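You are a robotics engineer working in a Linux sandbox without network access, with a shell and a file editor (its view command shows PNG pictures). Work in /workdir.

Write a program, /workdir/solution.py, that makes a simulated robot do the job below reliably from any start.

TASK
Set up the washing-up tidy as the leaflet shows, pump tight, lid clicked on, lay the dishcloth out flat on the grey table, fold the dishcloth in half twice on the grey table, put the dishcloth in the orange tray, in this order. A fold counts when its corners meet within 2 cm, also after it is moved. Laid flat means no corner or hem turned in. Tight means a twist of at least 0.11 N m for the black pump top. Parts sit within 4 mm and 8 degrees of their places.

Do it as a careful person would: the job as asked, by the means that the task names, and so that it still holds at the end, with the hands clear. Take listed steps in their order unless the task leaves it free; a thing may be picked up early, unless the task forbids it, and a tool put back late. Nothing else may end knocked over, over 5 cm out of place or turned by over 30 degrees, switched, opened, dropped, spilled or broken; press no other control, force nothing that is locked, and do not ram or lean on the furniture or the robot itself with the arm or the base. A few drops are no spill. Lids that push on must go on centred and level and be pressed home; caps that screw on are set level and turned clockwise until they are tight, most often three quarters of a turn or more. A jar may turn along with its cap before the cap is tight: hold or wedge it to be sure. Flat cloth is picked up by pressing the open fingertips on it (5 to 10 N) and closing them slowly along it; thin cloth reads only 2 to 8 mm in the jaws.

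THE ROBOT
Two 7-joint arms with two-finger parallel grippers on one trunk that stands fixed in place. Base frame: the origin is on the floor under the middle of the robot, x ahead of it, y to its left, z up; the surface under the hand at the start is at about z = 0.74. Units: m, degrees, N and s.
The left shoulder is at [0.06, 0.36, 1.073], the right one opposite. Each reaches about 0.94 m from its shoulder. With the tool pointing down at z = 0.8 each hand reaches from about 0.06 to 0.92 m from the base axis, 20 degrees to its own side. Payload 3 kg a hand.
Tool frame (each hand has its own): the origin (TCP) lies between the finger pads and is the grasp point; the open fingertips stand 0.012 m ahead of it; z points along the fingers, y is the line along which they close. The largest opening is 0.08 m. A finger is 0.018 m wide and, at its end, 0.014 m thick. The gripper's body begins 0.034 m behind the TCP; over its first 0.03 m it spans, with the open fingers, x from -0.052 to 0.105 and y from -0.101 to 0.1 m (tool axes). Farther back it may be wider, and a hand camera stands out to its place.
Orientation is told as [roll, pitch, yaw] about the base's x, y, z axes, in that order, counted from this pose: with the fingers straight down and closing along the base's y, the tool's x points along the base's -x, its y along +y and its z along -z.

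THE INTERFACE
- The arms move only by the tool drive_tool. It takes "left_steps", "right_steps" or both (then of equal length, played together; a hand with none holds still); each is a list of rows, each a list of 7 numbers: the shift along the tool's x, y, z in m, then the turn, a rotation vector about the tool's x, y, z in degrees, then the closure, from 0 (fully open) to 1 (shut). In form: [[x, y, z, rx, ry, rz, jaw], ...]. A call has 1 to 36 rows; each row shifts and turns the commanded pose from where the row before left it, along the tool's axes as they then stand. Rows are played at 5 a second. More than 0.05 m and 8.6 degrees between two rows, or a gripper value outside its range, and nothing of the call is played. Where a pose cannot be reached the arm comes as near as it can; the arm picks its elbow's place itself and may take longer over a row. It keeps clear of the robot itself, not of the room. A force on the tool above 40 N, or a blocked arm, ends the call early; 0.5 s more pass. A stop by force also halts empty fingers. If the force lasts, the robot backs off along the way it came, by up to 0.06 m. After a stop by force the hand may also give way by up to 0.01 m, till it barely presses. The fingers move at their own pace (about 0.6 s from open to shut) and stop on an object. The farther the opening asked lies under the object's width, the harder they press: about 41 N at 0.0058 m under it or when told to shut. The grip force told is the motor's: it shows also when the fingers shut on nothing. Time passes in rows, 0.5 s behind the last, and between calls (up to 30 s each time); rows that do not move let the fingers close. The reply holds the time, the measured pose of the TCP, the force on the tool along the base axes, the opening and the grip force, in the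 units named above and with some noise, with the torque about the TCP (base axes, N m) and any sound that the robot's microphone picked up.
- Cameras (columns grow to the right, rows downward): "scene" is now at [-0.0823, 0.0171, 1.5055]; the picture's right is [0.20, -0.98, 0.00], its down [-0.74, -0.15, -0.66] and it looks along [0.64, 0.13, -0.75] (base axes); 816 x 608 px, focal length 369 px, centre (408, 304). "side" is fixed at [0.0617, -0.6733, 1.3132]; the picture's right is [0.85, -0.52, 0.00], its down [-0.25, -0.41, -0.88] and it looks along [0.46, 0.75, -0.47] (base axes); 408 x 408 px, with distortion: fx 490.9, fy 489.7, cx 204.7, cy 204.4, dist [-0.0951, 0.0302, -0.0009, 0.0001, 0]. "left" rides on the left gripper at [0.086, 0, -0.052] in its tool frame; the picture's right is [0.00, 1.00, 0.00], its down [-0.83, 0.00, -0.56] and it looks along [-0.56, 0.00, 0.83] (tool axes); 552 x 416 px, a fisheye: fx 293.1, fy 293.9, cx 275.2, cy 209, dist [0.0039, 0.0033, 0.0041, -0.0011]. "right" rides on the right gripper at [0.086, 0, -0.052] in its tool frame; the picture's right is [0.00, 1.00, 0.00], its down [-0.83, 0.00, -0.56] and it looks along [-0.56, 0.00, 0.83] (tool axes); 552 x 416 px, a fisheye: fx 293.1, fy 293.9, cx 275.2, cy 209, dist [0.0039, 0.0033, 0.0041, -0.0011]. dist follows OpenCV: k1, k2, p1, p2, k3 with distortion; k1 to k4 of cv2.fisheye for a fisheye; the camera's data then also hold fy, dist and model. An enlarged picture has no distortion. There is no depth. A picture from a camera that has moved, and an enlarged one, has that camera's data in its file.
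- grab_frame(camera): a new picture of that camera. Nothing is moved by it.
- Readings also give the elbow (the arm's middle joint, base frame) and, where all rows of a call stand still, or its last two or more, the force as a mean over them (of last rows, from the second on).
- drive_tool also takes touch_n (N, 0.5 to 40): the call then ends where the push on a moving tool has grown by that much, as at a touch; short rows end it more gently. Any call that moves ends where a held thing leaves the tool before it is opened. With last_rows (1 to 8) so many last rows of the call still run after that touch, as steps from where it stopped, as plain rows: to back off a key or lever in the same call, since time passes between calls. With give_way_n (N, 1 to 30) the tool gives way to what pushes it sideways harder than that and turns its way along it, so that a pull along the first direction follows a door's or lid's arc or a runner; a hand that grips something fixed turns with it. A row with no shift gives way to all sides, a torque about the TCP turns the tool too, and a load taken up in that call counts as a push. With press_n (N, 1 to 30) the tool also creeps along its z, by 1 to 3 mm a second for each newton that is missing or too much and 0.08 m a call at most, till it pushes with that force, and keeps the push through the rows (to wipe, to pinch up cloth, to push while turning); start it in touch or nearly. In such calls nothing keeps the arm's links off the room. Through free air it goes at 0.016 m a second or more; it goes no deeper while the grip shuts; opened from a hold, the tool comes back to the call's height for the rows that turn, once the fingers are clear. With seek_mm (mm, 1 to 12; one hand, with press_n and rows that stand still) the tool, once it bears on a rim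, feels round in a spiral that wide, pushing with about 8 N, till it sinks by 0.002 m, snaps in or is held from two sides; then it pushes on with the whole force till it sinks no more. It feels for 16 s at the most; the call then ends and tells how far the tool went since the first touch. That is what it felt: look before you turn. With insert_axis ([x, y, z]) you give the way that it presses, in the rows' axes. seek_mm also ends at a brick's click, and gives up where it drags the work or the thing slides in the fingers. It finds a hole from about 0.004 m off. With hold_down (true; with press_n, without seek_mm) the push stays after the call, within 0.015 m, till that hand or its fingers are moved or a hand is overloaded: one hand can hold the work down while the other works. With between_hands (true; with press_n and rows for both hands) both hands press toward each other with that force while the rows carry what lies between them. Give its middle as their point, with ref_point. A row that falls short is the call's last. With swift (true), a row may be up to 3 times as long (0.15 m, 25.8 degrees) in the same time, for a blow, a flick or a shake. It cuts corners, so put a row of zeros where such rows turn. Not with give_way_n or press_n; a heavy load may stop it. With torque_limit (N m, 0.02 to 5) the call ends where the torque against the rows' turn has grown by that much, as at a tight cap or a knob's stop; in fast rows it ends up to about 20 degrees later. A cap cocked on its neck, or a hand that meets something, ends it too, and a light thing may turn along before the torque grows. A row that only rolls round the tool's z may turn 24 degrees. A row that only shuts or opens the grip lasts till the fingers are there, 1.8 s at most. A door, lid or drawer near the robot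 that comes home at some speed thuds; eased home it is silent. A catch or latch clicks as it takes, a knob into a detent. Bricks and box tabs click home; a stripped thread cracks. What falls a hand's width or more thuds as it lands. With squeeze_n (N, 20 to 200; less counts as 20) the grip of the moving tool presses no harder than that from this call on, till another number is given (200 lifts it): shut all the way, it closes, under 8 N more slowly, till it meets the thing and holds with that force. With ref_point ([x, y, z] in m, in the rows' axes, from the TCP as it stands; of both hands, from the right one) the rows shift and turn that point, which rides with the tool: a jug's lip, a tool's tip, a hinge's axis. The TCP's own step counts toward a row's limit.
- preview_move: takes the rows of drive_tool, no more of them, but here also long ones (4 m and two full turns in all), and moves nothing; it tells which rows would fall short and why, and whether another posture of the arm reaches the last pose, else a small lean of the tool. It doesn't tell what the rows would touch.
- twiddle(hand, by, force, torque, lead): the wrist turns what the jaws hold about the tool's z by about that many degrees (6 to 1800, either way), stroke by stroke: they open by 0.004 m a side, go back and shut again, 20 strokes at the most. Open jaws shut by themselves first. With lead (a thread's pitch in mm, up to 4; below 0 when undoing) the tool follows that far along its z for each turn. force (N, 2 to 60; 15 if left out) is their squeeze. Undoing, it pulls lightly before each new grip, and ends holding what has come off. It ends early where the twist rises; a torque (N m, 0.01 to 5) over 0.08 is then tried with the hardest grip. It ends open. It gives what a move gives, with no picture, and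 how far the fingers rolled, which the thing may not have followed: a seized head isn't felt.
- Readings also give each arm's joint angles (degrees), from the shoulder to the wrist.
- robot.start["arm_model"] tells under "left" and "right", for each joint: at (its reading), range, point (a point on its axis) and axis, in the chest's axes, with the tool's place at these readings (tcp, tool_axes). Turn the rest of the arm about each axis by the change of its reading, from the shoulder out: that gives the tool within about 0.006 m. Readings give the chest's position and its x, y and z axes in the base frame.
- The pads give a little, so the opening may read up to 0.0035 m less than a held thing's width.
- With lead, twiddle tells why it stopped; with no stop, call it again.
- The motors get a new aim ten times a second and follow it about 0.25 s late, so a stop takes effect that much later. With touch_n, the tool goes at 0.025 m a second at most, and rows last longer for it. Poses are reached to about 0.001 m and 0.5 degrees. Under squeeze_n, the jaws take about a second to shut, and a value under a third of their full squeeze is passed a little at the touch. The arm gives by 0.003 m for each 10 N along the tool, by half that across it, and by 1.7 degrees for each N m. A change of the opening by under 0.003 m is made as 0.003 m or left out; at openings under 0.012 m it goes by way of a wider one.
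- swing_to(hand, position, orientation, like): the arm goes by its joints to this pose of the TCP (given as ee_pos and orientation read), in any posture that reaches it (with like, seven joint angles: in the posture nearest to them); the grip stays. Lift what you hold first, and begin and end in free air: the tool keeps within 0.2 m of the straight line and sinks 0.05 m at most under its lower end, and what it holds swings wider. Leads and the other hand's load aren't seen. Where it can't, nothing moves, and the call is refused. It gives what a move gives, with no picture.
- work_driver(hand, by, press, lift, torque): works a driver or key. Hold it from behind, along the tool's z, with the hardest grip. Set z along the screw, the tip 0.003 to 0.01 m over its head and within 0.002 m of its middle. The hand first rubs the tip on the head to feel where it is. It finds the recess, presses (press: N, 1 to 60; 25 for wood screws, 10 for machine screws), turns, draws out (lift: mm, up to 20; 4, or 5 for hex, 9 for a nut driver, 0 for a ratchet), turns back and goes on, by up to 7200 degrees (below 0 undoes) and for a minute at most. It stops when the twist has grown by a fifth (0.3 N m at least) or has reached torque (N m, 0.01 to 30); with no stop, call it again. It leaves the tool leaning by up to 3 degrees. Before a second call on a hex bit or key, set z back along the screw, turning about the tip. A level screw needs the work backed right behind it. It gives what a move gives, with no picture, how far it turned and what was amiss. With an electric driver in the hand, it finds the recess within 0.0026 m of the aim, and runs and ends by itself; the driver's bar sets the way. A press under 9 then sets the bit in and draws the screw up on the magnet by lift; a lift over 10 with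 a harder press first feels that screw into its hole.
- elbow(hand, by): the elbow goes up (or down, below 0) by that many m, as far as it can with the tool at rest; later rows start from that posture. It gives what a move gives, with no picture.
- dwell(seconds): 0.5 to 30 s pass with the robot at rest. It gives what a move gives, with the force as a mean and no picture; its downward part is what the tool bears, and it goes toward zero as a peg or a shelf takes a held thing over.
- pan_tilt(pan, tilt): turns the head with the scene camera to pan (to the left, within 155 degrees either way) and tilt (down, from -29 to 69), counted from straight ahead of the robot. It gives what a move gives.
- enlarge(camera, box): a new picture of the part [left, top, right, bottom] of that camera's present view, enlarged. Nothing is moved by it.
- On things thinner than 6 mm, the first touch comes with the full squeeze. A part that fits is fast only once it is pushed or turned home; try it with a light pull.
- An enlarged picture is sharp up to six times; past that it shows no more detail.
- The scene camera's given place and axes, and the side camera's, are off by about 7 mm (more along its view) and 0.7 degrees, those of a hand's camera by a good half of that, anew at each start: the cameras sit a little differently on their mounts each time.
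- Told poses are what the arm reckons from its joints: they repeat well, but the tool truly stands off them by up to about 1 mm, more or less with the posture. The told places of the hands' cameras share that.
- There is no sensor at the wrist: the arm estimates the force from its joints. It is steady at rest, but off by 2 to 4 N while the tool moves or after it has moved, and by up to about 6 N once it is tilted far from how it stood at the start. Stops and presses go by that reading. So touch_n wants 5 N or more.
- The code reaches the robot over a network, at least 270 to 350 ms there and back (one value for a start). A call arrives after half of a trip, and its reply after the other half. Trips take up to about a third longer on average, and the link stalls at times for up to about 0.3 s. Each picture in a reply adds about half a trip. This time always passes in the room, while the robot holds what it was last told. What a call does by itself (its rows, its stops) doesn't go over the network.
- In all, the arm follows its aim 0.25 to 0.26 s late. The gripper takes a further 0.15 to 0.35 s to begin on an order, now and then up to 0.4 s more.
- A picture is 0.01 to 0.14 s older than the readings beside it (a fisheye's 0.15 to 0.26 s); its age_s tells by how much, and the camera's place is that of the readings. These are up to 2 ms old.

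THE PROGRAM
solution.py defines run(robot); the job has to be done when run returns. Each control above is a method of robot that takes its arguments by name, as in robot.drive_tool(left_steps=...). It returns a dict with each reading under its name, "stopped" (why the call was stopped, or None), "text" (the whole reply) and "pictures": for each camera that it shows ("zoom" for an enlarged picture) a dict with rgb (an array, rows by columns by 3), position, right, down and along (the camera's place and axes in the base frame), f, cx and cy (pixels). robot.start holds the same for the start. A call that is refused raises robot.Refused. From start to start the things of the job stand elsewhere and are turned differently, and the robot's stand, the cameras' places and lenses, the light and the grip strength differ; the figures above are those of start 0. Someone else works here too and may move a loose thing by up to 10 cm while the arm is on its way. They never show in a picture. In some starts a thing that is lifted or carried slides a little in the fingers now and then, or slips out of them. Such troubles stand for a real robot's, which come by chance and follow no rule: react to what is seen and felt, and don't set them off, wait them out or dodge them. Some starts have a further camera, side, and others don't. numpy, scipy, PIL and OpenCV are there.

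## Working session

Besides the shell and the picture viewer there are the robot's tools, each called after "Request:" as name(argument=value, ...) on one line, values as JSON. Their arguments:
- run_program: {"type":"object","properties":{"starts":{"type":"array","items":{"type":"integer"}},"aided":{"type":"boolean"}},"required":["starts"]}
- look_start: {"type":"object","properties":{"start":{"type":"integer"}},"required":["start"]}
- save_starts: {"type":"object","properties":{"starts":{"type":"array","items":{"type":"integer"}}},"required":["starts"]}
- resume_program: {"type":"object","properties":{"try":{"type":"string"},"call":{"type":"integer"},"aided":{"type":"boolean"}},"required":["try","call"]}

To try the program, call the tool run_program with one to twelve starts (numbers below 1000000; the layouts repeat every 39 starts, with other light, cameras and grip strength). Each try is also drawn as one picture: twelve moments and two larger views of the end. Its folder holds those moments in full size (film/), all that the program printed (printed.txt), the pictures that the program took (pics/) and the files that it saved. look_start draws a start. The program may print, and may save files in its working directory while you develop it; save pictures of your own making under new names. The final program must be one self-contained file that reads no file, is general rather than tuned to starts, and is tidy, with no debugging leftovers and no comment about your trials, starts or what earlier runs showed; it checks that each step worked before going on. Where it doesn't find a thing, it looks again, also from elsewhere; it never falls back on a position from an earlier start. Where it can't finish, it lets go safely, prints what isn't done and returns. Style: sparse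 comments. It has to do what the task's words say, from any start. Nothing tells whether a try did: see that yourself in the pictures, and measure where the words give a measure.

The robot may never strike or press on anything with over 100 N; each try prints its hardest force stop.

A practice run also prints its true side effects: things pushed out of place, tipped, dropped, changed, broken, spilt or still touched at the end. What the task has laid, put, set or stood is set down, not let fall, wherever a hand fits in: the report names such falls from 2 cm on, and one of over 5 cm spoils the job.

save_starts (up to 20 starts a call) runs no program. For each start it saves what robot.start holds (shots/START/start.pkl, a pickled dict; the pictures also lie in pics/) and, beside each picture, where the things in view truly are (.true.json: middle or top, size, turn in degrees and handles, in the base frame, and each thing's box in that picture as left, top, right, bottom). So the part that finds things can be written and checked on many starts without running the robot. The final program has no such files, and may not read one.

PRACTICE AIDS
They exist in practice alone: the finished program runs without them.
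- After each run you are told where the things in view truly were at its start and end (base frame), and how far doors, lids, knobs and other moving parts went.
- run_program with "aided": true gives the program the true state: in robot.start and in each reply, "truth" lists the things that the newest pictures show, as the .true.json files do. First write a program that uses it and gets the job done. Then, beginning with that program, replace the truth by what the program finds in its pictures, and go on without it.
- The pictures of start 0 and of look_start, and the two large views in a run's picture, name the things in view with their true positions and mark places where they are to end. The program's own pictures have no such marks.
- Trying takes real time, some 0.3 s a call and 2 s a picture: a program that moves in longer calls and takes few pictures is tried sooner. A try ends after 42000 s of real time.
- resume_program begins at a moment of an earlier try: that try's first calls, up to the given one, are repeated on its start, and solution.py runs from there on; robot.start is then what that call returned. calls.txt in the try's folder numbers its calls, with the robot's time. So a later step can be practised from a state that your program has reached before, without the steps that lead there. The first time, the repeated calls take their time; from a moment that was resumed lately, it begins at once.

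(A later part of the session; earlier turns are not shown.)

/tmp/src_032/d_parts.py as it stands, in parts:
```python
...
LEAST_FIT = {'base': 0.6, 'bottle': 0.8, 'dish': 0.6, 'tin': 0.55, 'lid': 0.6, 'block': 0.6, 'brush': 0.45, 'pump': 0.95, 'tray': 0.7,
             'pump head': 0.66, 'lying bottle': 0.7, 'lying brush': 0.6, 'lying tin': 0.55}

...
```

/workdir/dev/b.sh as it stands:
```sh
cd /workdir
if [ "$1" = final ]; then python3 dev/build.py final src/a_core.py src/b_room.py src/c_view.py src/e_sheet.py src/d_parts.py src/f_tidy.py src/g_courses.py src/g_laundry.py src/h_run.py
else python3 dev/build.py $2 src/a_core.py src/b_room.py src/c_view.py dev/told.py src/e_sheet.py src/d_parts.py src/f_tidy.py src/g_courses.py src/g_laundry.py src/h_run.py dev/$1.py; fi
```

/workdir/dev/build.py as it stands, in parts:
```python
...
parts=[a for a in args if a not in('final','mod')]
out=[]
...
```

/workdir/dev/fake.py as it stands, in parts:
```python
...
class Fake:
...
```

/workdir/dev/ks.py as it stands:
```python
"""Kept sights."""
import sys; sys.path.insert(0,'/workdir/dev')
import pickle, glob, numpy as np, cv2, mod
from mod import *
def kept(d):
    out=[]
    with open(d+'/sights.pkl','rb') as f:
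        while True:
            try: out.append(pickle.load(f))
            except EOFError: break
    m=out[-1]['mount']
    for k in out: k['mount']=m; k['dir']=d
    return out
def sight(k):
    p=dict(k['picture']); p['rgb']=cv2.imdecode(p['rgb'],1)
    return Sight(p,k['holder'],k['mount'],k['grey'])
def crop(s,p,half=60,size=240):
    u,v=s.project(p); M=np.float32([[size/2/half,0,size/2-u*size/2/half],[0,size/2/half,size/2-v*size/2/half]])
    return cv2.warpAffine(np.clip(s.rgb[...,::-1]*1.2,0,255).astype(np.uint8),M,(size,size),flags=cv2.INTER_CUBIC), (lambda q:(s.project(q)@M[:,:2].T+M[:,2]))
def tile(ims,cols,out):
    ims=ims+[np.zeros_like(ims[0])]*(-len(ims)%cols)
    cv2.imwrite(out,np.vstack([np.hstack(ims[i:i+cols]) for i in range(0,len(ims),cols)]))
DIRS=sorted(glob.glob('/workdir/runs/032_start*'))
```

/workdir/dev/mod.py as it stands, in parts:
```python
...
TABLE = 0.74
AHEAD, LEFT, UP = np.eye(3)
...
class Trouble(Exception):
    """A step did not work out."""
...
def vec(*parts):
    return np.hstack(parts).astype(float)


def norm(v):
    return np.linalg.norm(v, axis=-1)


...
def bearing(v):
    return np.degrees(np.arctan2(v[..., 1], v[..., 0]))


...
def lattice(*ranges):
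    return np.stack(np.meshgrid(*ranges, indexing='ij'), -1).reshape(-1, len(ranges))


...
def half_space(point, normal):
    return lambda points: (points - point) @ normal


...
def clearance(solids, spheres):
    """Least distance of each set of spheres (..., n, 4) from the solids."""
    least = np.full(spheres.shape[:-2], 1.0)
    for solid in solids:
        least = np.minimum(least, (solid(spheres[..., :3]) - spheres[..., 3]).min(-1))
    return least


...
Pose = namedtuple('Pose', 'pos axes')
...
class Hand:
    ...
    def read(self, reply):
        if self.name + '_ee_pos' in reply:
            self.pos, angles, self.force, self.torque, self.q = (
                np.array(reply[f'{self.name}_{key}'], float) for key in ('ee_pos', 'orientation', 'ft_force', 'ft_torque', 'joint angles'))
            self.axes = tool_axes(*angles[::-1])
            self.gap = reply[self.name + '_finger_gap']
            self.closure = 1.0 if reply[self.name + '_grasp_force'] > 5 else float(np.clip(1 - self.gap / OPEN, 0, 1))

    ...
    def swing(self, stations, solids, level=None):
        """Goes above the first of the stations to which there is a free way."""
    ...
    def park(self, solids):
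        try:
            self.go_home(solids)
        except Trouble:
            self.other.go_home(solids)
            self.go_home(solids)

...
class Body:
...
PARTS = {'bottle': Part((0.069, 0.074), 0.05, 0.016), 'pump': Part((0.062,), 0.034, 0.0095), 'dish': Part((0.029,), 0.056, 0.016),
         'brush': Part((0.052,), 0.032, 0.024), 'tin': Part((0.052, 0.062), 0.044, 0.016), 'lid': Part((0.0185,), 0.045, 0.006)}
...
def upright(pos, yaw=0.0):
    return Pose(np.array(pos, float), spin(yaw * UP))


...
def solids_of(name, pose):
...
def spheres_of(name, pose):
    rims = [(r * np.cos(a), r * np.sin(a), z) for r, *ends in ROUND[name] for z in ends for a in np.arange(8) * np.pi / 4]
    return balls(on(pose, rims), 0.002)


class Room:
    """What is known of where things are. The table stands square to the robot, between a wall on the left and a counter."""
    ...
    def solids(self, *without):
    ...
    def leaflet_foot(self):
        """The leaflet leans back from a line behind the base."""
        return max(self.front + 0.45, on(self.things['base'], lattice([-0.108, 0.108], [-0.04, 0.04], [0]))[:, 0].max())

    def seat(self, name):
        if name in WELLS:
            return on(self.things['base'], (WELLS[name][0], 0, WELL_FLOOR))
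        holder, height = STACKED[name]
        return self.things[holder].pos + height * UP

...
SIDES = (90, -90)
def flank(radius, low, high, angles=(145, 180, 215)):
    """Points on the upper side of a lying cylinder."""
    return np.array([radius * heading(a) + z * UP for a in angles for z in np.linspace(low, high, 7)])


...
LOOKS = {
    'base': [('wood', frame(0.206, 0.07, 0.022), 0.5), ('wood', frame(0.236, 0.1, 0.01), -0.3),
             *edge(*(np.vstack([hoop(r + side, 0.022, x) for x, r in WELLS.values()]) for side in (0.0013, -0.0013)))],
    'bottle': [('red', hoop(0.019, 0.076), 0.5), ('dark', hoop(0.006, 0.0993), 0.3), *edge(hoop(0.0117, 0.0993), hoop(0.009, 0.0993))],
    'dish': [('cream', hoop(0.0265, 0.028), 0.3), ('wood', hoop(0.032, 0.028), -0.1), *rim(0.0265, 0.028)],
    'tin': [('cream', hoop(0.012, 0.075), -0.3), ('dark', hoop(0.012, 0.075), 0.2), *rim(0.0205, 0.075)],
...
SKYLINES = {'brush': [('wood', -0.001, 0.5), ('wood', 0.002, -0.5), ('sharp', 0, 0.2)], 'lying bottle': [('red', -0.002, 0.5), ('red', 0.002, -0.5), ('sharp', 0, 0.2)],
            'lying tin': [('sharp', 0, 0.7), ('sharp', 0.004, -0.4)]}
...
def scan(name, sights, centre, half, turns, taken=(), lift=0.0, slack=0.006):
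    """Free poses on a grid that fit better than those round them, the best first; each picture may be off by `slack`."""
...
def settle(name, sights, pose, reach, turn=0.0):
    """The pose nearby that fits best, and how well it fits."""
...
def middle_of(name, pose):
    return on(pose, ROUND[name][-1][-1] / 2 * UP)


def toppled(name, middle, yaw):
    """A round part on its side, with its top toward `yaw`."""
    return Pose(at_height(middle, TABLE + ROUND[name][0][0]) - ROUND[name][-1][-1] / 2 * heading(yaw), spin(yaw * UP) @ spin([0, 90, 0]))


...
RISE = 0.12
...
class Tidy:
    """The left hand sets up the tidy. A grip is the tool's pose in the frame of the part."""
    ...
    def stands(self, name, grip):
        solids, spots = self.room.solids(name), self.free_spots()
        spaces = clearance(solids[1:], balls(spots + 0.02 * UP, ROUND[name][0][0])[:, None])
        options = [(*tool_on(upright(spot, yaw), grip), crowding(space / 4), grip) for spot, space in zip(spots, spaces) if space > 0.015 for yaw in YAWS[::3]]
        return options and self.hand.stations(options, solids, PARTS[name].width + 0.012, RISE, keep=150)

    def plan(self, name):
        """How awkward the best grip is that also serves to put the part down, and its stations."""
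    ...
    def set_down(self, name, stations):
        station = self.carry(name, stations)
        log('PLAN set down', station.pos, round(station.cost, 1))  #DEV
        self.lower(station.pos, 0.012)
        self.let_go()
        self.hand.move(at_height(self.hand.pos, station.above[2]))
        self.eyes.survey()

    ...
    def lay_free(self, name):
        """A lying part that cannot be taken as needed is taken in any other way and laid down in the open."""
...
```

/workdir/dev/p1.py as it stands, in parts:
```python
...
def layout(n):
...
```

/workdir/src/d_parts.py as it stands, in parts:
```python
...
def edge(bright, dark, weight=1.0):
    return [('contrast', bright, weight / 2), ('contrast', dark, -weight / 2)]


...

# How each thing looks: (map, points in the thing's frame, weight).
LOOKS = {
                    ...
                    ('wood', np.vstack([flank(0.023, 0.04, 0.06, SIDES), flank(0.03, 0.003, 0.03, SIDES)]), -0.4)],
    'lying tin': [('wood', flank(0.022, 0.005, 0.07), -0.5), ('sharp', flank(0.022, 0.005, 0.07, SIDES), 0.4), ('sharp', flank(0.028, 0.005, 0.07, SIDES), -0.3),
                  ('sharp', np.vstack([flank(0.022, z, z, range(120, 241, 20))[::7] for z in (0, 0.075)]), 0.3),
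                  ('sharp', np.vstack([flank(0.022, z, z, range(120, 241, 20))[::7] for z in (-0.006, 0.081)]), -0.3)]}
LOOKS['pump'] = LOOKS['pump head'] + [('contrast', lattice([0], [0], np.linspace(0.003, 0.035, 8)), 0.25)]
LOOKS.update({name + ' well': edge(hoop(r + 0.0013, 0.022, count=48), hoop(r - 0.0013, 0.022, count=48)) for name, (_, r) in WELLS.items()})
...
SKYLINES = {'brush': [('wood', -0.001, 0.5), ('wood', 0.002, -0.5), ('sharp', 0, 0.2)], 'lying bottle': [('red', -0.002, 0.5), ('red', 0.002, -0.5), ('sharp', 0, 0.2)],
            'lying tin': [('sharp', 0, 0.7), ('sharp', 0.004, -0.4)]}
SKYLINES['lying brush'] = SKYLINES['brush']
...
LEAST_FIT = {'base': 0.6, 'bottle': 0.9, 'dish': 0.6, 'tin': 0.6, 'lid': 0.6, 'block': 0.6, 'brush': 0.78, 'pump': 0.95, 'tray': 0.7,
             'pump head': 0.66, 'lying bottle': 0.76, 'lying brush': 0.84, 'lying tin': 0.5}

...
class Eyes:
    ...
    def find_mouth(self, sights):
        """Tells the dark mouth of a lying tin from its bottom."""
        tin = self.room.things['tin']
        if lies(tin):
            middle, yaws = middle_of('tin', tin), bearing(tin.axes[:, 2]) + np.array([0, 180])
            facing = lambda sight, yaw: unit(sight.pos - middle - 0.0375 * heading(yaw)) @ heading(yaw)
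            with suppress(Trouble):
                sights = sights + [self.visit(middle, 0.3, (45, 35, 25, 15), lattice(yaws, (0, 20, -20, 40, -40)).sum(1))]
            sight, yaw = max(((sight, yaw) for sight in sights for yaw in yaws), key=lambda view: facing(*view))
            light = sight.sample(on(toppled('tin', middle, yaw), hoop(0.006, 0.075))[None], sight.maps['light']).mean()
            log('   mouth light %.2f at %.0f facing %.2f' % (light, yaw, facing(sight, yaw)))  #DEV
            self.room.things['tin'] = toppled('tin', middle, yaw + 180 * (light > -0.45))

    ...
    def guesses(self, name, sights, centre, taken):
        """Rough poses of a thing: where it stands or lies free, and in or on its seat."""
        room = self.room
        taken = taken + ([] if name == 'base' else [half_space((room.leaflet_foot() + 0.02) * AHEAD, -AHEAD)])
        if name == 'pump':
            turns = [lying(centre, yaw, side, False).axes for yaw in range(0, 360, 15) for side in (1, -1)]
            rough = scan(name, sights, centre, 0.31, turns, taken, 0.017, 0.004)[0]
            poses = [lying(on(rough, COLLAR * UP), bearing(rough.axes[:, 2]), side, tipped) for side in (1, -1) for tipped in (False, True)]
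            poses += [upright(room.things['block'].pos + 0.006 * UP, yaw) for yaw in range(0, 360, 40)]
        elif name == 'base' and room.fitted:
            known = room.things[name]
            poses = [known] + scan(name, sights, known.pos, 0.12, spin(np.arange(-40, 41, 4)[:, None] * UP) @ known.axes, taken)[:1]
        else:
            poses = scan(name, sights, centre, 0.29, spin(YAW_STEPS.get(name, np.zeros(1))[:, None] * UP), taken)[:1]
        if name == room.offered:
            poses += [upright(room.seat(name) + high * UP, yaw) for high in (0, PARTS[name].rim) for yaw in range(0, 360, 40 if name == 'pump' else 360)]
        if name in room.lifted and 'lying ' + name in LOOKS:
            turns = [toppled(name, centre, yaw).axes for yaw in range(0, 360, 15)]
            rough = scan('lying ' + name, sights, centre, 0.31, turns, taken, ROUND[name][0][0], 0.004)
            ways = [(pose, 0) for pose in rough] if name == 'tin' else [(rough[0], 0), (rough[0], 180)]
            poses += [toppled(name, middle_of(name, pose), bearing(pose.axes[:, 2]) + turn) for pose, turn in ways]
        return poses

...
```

View /tmp/z8.png

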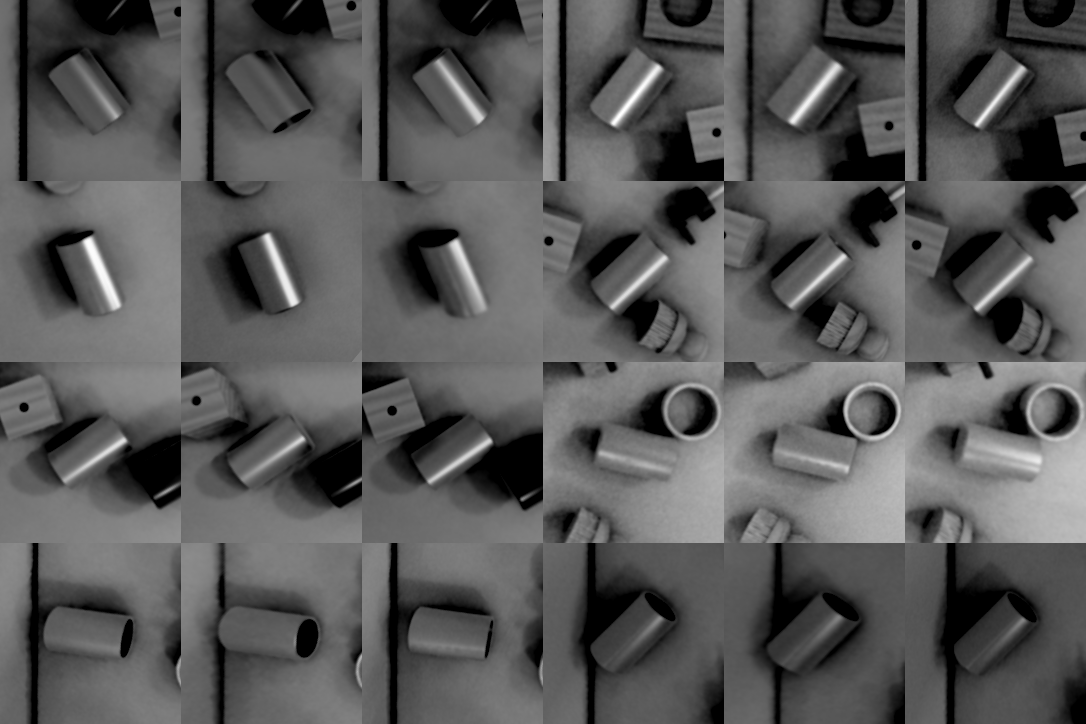

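```bash
cd /workdir/dev; cat > z9.py <<'E'
from ks import *
import time
def rect(grow): return np.vstack([flank(0.022+grow,0.005,0.07,SIDES)]+[np.array([(0,y,z) for y in np.linspace(-0.017,0.017,4)]) for z in (-grow,0.075+grow)])
V={'a':([('wood',flank(0.022,0.005,0.07),-0.5),('contrast',rect(-0.003),0.5),('contrast',rect(0.003),-0.5),('dark',flank(0.022,0.005,0.07),-0.5)],[('contrast',-0.0015,0.5),('contrast',0.002,-0.5),('sharp',0,0.4)]),
   'b':([('wood',flank(0.022,0.005,0.07),-0.5),('light',flank(0.022,0.005,0.07),0.6),('light',rect(0.005),-0.6),('sharp',rect(0),0.4)],[('contrast',-0.0015,0.5),('contrast',0.002,-0.5),('sharp',0,0.4)]),
   'c':([('wood',flank(0.022,0.005,0.07),-0.5),('contrast',rect(-0.003),0.4),('contrast',rect(0.003),-0.4),('sharp',rect(0),0.4),('sharp',rect(0.007),-0.3),('dark',flank(0.022,0.005,0.07),-0.3)],[('contrast',-0.0015,0.4),('contrast',0.002,-0.4),('sharp',0,0.5),('sharp',0.004,-0.3)])}
for d in DIRS[int(sys.argv[1])::2]:
    K=kept(d); ks=[k for k in K if k['tag']=='survey']; room=Room(); room.front,room.wall=K[-1]['edges']; centre=vec(room.front+0.23,room.wall-0.25,TABLE)
    room.things={n:Pose(*p) for n,p in ks[0]['things'].items() if n in('base','block','dish','bottle')}
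    S=[sight(k) for k in ks]; c=np.array(ks[0]['truth']['tin']['centre']); out=[]
    taken=[half_space(vec(room.front,0,0),AHEAD),half_space(vec(0,room.wall,0),-LEFT),half_space((room.leaflet_foot()+0.02)*AHEAD,-AHEAD)]+[s for n,p in room.things.items() if n!='block' for s in solids_of(n,p)]
    for key,(look,sky) in V.items():
        LOOKS['lying tin']=look; SKYLINES['lying tin']=sky
        rough=scan('lying tin',S,centre,0.31,[toppled('tin',centre,y).axes for y in range(0,180,15)],taken,0.022,0.004)
        F=[settle('tin',S,g,0.012,15) for g in rough[:4]]
        out.append(key+' '+' '.join('%.2f%s'%(f,'*%.0f'%e if e<20 else '') for p,f in F for e in [1000*norm((middle_of('tin',p)-c)[:2])]))
    print(d[-3:],' | '.join(o.ljust(26) for o in out),flush=True)
E
(python3 z9.py 0 > /tmp/a.txt 2>&1 & python3 z9.py 1 > /tmp/b.txt 2>&1; wait; cat /tmp/a.txt /tmp/b.txt)
```

```text
156 a 0.29 0.42 0.36 0.43      | b 1.07 1.00 0.83 0.51      | c 0.19 0.17 0.81*1 0.17   
158 a 0.67 0.42 0.42 0.34      | b 0.97 1.34*2 1.01 1.06    | c 0.87*2 0.59 0.32 0.37   
161 a 0.55*5 0.44 0.55*19 0.34 | b 0.93 0.96*7 0.89 0.80    | c 0.57*4 0.42 0.56 0.29   
163 a 1.03*4 0.48 0.46 0.36    | b 1.31*2 1.04 0.67 0.89    | c 0.98*4 0.43 0.40 0.47   
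166 a 0.70 0.78 0.84*1 0.78    | b 1.08 0.94 1.05 1.08      | c 0.63 0.72 0.73 0.79*1   
168 a 0.55 0.54 0.55 0.53      | b 0.95 1.17*0 0.94 0.86    | c 0.84*0 0.52 0.50 0.48   
157 a 1.14*3 0.31 0.43 0.49    | b 1.45*3 1.04 0.92 0.99    | c 1.07*3 0.29 0.43 0.24   
159 a 0.68*4 0.68 0.69 0.48    | b 0.90 0.86 0.97 1.01*4    | c 0.67*5 0.62 0.59 0.54*20
162 a 0.68*1 0.37 0.33 0.50    | b 0.85 0.90 0.78 0.89*1    | c 0.65*1 0.35 0.35 0.30   
164 a 0.52 0.39 0.48 0.46      | b 1.11 1.14 0.95 1.08      | c 0.49 0.38 0.52 0.29     
167 a 0.41 0.84*1 0.50 0.50    | b 0.99 0.97 0.91 0.60      | c 0.80*1 0.31 0.30 0.45   
170 a 0.89*6 0.48 0.42 0.28    | b 1.23*2 1.18 0.68 0.95    | c 0.79*2 0.44 0.25 0.37   
```

```bash
cd /workdir; python3 - <<'E'
def rep(a,b):
    global s
    assert s.count(a)==1,(s.count(a),a)
    s=s.replace(a,b)
p='src/d_parts.py'; s=open(p).read()
a=s.index("    'lying tin': [('wood'"); b=s.index("LOOKS['pump'] =")
s=s[:a]+'''    'lying tin': [('wood', flank(0.022, 0.005, 0.07), -0.5), ('dark', flank(0.022, 0.005, 0.07), -0.3), *edge(tin_section(-0.003), tin_section(0.003), 0.8),
                  ('sharp', tin_section(0), 0.4), ('sharp', tin_section(0.007), -0.3)]}
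'''+s[b:]
rep('''# How each thing looks''','''def tin_section(grown):
    return np.vstack([flank(0.022 + grown, 0.005, 0.07, SIDES), lattice([0], np.linspace(-0.017, 0.017, 4), [-grown, 0.075 + grown])])


# How each thing looks''')
rep("""'lying tin': [('sharp', 0, 0.7), ('sharp', 0.004, -0.4)]}""","""'lying tin': [('contrast', -0.0015, 0.4), ('contrast', 0.002, -0.4), ('sharp', 0, 0.5), ('sharp', 0.004, -0.3)]}""")
rep("'lying tin': 0.5}","'lying tin': 0.55}")
rep("(light > -0.45)","(light > -0.8)")
rep("turns = [toppled(name, centre, yaw).axes for yaw in range(0, 360, 15)]\n            rough = scan('lying","turns = [toppled(name, centre, yaw).axes for yaw in range(0, 180 if name == 'tin' else 360, 15)]\n            rough = scan('lying")
open(p,'w').write(s)
E
cd dev; cat > p9.py <<'E'
"""Planning for toppled parts."""
from p1 import *
mod.trace=lambda *a:None; mod.log=lambda *a:None
for n in map(int,sys.argv[1:]):
    f=Fake(n); body=Body(f); room=layout(n); job=Tidy(body,room,None); h=body.left; r=np.random.default_rng(n); out=[]
    body.right.park(room.solids()); body.left.park(room.solids())
    def pick(name,stations,width):
        if not stations: raise Trouble('no pick')
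        s=h.swing(stations,room.solids()); job.g=s.tag; room.things.pop(name); h.load=spheres_of(name,Pose(-s.tag.pos@s.tag.axes,s.tag.axes.T)); return s.tag
    class Ey:
        def survey(s):
            P=h.aim; room.things[name]=Pose(P.pos-RISE*UP-P.axes@job.g.axes.T@job.g.pos,P.axes@job.g.axes.T)
    job.pick=pick; job.eyes=Ey()
    for name in PARTS:
        if name in('bottle','brush','tin'):
            o=room.things[name]
            while 1:
                p=toppled(name,o.pos+r.normal(0,.04,3),r.uniform(0,360))
                if clearance(room.solids(name)[1:],spheres_of(name,p))>0.002 and p.pos[0]>room.front+.04: break
            room.things[name]=p; t0=time.process_time()
            try:
                cost,st=job.plan(name); out.append('%s %.1f'%(name,cost))
                if cost>8:
                    job.lay_free(name); cost,st=job.plan(name); out.append('-> %.1f'%cost)
                job.set_down(name,job.stands(name,job.pick(name,st,0))); out.append('up %.1f'%job.plan(name)[0])
            except Trouble as e: out.append('!!! %s'%e)
            out.append('(%.0fs) |'%(time.process_time()-t0))
        h.load=np.zeros((0,4))
        room.things[name]=upright(room.seat(name),bearing(room.things['base'].axes[:,0])-90); room.fitted.append(name)
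    print(n,*out,flush=True)
E
cd ..; sh dev/b.sh r_mix mod; cd dev; (python3 p9.py 0 1 2 3 4 5 6 7 8 9 > /tmp/a.txt 2>&1 & python3 p9.py 10 11 12 13 14 15 16 17 18 19 > /tmp/b.txt 2>&1; wait; cat /tmp/a.txt /tmp/b.txt)
```

```text
0 bottle 99.0 -> 2.1 up 1.5 (5s) | brush 2.4 up 1.4 (2s) | tin 99.0 !!! no pick (0s) |
1 bottle 99.0 !!! no pick (0s) | brush 99.0 !!! no pick (0s) | tin 99.0 !!! no pick (0s) |
2 bottle 99.0 -> 2.3 up 1.5 (5s) | brush 2.5 up 1.2 (2s) | tin 99.0 -> 2.3 up 1.1 (5s) |
3 bottle 99.0 -> 2.7 up 3.2 (7s) | brush 99.0 -> 2.6 up 1.0 (4s) | tin 2.8 up 1.0 (3s) |
4 bottle 99.0 -> 2.4 up 1.7 (6s) | brush 5.1 up 1.4 (2s) | tin 99.0 -> 2.7 up 0.8 (6s) |
5 bottle 99.0 -> 2.3 up 1.4 (5s) | brush 99.0 -> 2.7 up 1.3 (4s) | tin 6.9 up 0.9 (2s) |
6 bottle 99.0 -> 2.5 up 1.4 (5s) | brush 99.0 -> 2.8 up 1.7 (3s) | tin 2.4 up 0.9 (3s) |
7 bottle 99.0 -> 2.3 up 1.6 (6s) | brush 2.2 up 1.3 (2s) | tin 99.0 -> 2.3 up 0.9 (5s) |
8 bottle 8.9 -> 2.6 up 4.1 (9s) | brush 99.0 !!! no pick (0s) | tin 99.0 -> 2.9 up 2.9 (8s) |
9 bottle 99.0 !!! no pick (0s) | brush 99.0 -> 2.5 up 1.5 (4s) | tin 2.1 up 1.1 (3s) |
10 bottle 99.0 -> 2.2 up 1.7 (6s) | brush 99.0 -> 2.5 up 1.4 (4s) | tin 2.4 up 1.1 (2s) |
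11 bottle 99.0 -> 2.1 up 1.7 (6s) | brush 4.7 up 1.4 (2s) | tin 7.4 up 1.0 (4s) |
12 bottle 99.0 -> 2.1 up 2.9 (7s) | brush 8.4 -> 2.4 up 1.2 (5s) | tin 99.0 -> 2.2 up 0.9 (5s) |
13 bottle 99.0 -> 2.4 up 1.4 (5s) | brush 2.3 up 1.0 (2s) | tin 99.0 -> 2.5 up 0.8 (6s) |
14 bottle 99.0 -> 2.2 up 1.8 (6s) | brush 2.4 up 1.0 (2s) | tin 99.0 -> 2.6 up 0.9 (6s) |
15 bottle 2.6 up 1.6 (5s) | brush 99.0 -> 2.3 up 1.4 (3s) | tin 2.8 up 3.3 (5s) |
16 bottle 99.0 -> 2.3 up 1.4 (4s) | brush 2.9 up 1.2 (2s) | tin 99.0 -> 2.4 up 1.0 (5s) |
17 bottle 99.0 -> 4.6 up 1.6 (5s) | brush 4.7 up 2.5 (3s) | tin 5.3 up 2.5 (6s) |
18 bottle 3.5 up 1.5 (2s) | brush 99.0 !!! no pick (0s) | tin 2.2 up 2.3 (4s) |
19 bottle 99.0 -> 2.3 up 1.4 (6s) | brush 5.9 up 1.4 (3s) | tin 7.4 up 0.9 (4s) |
```

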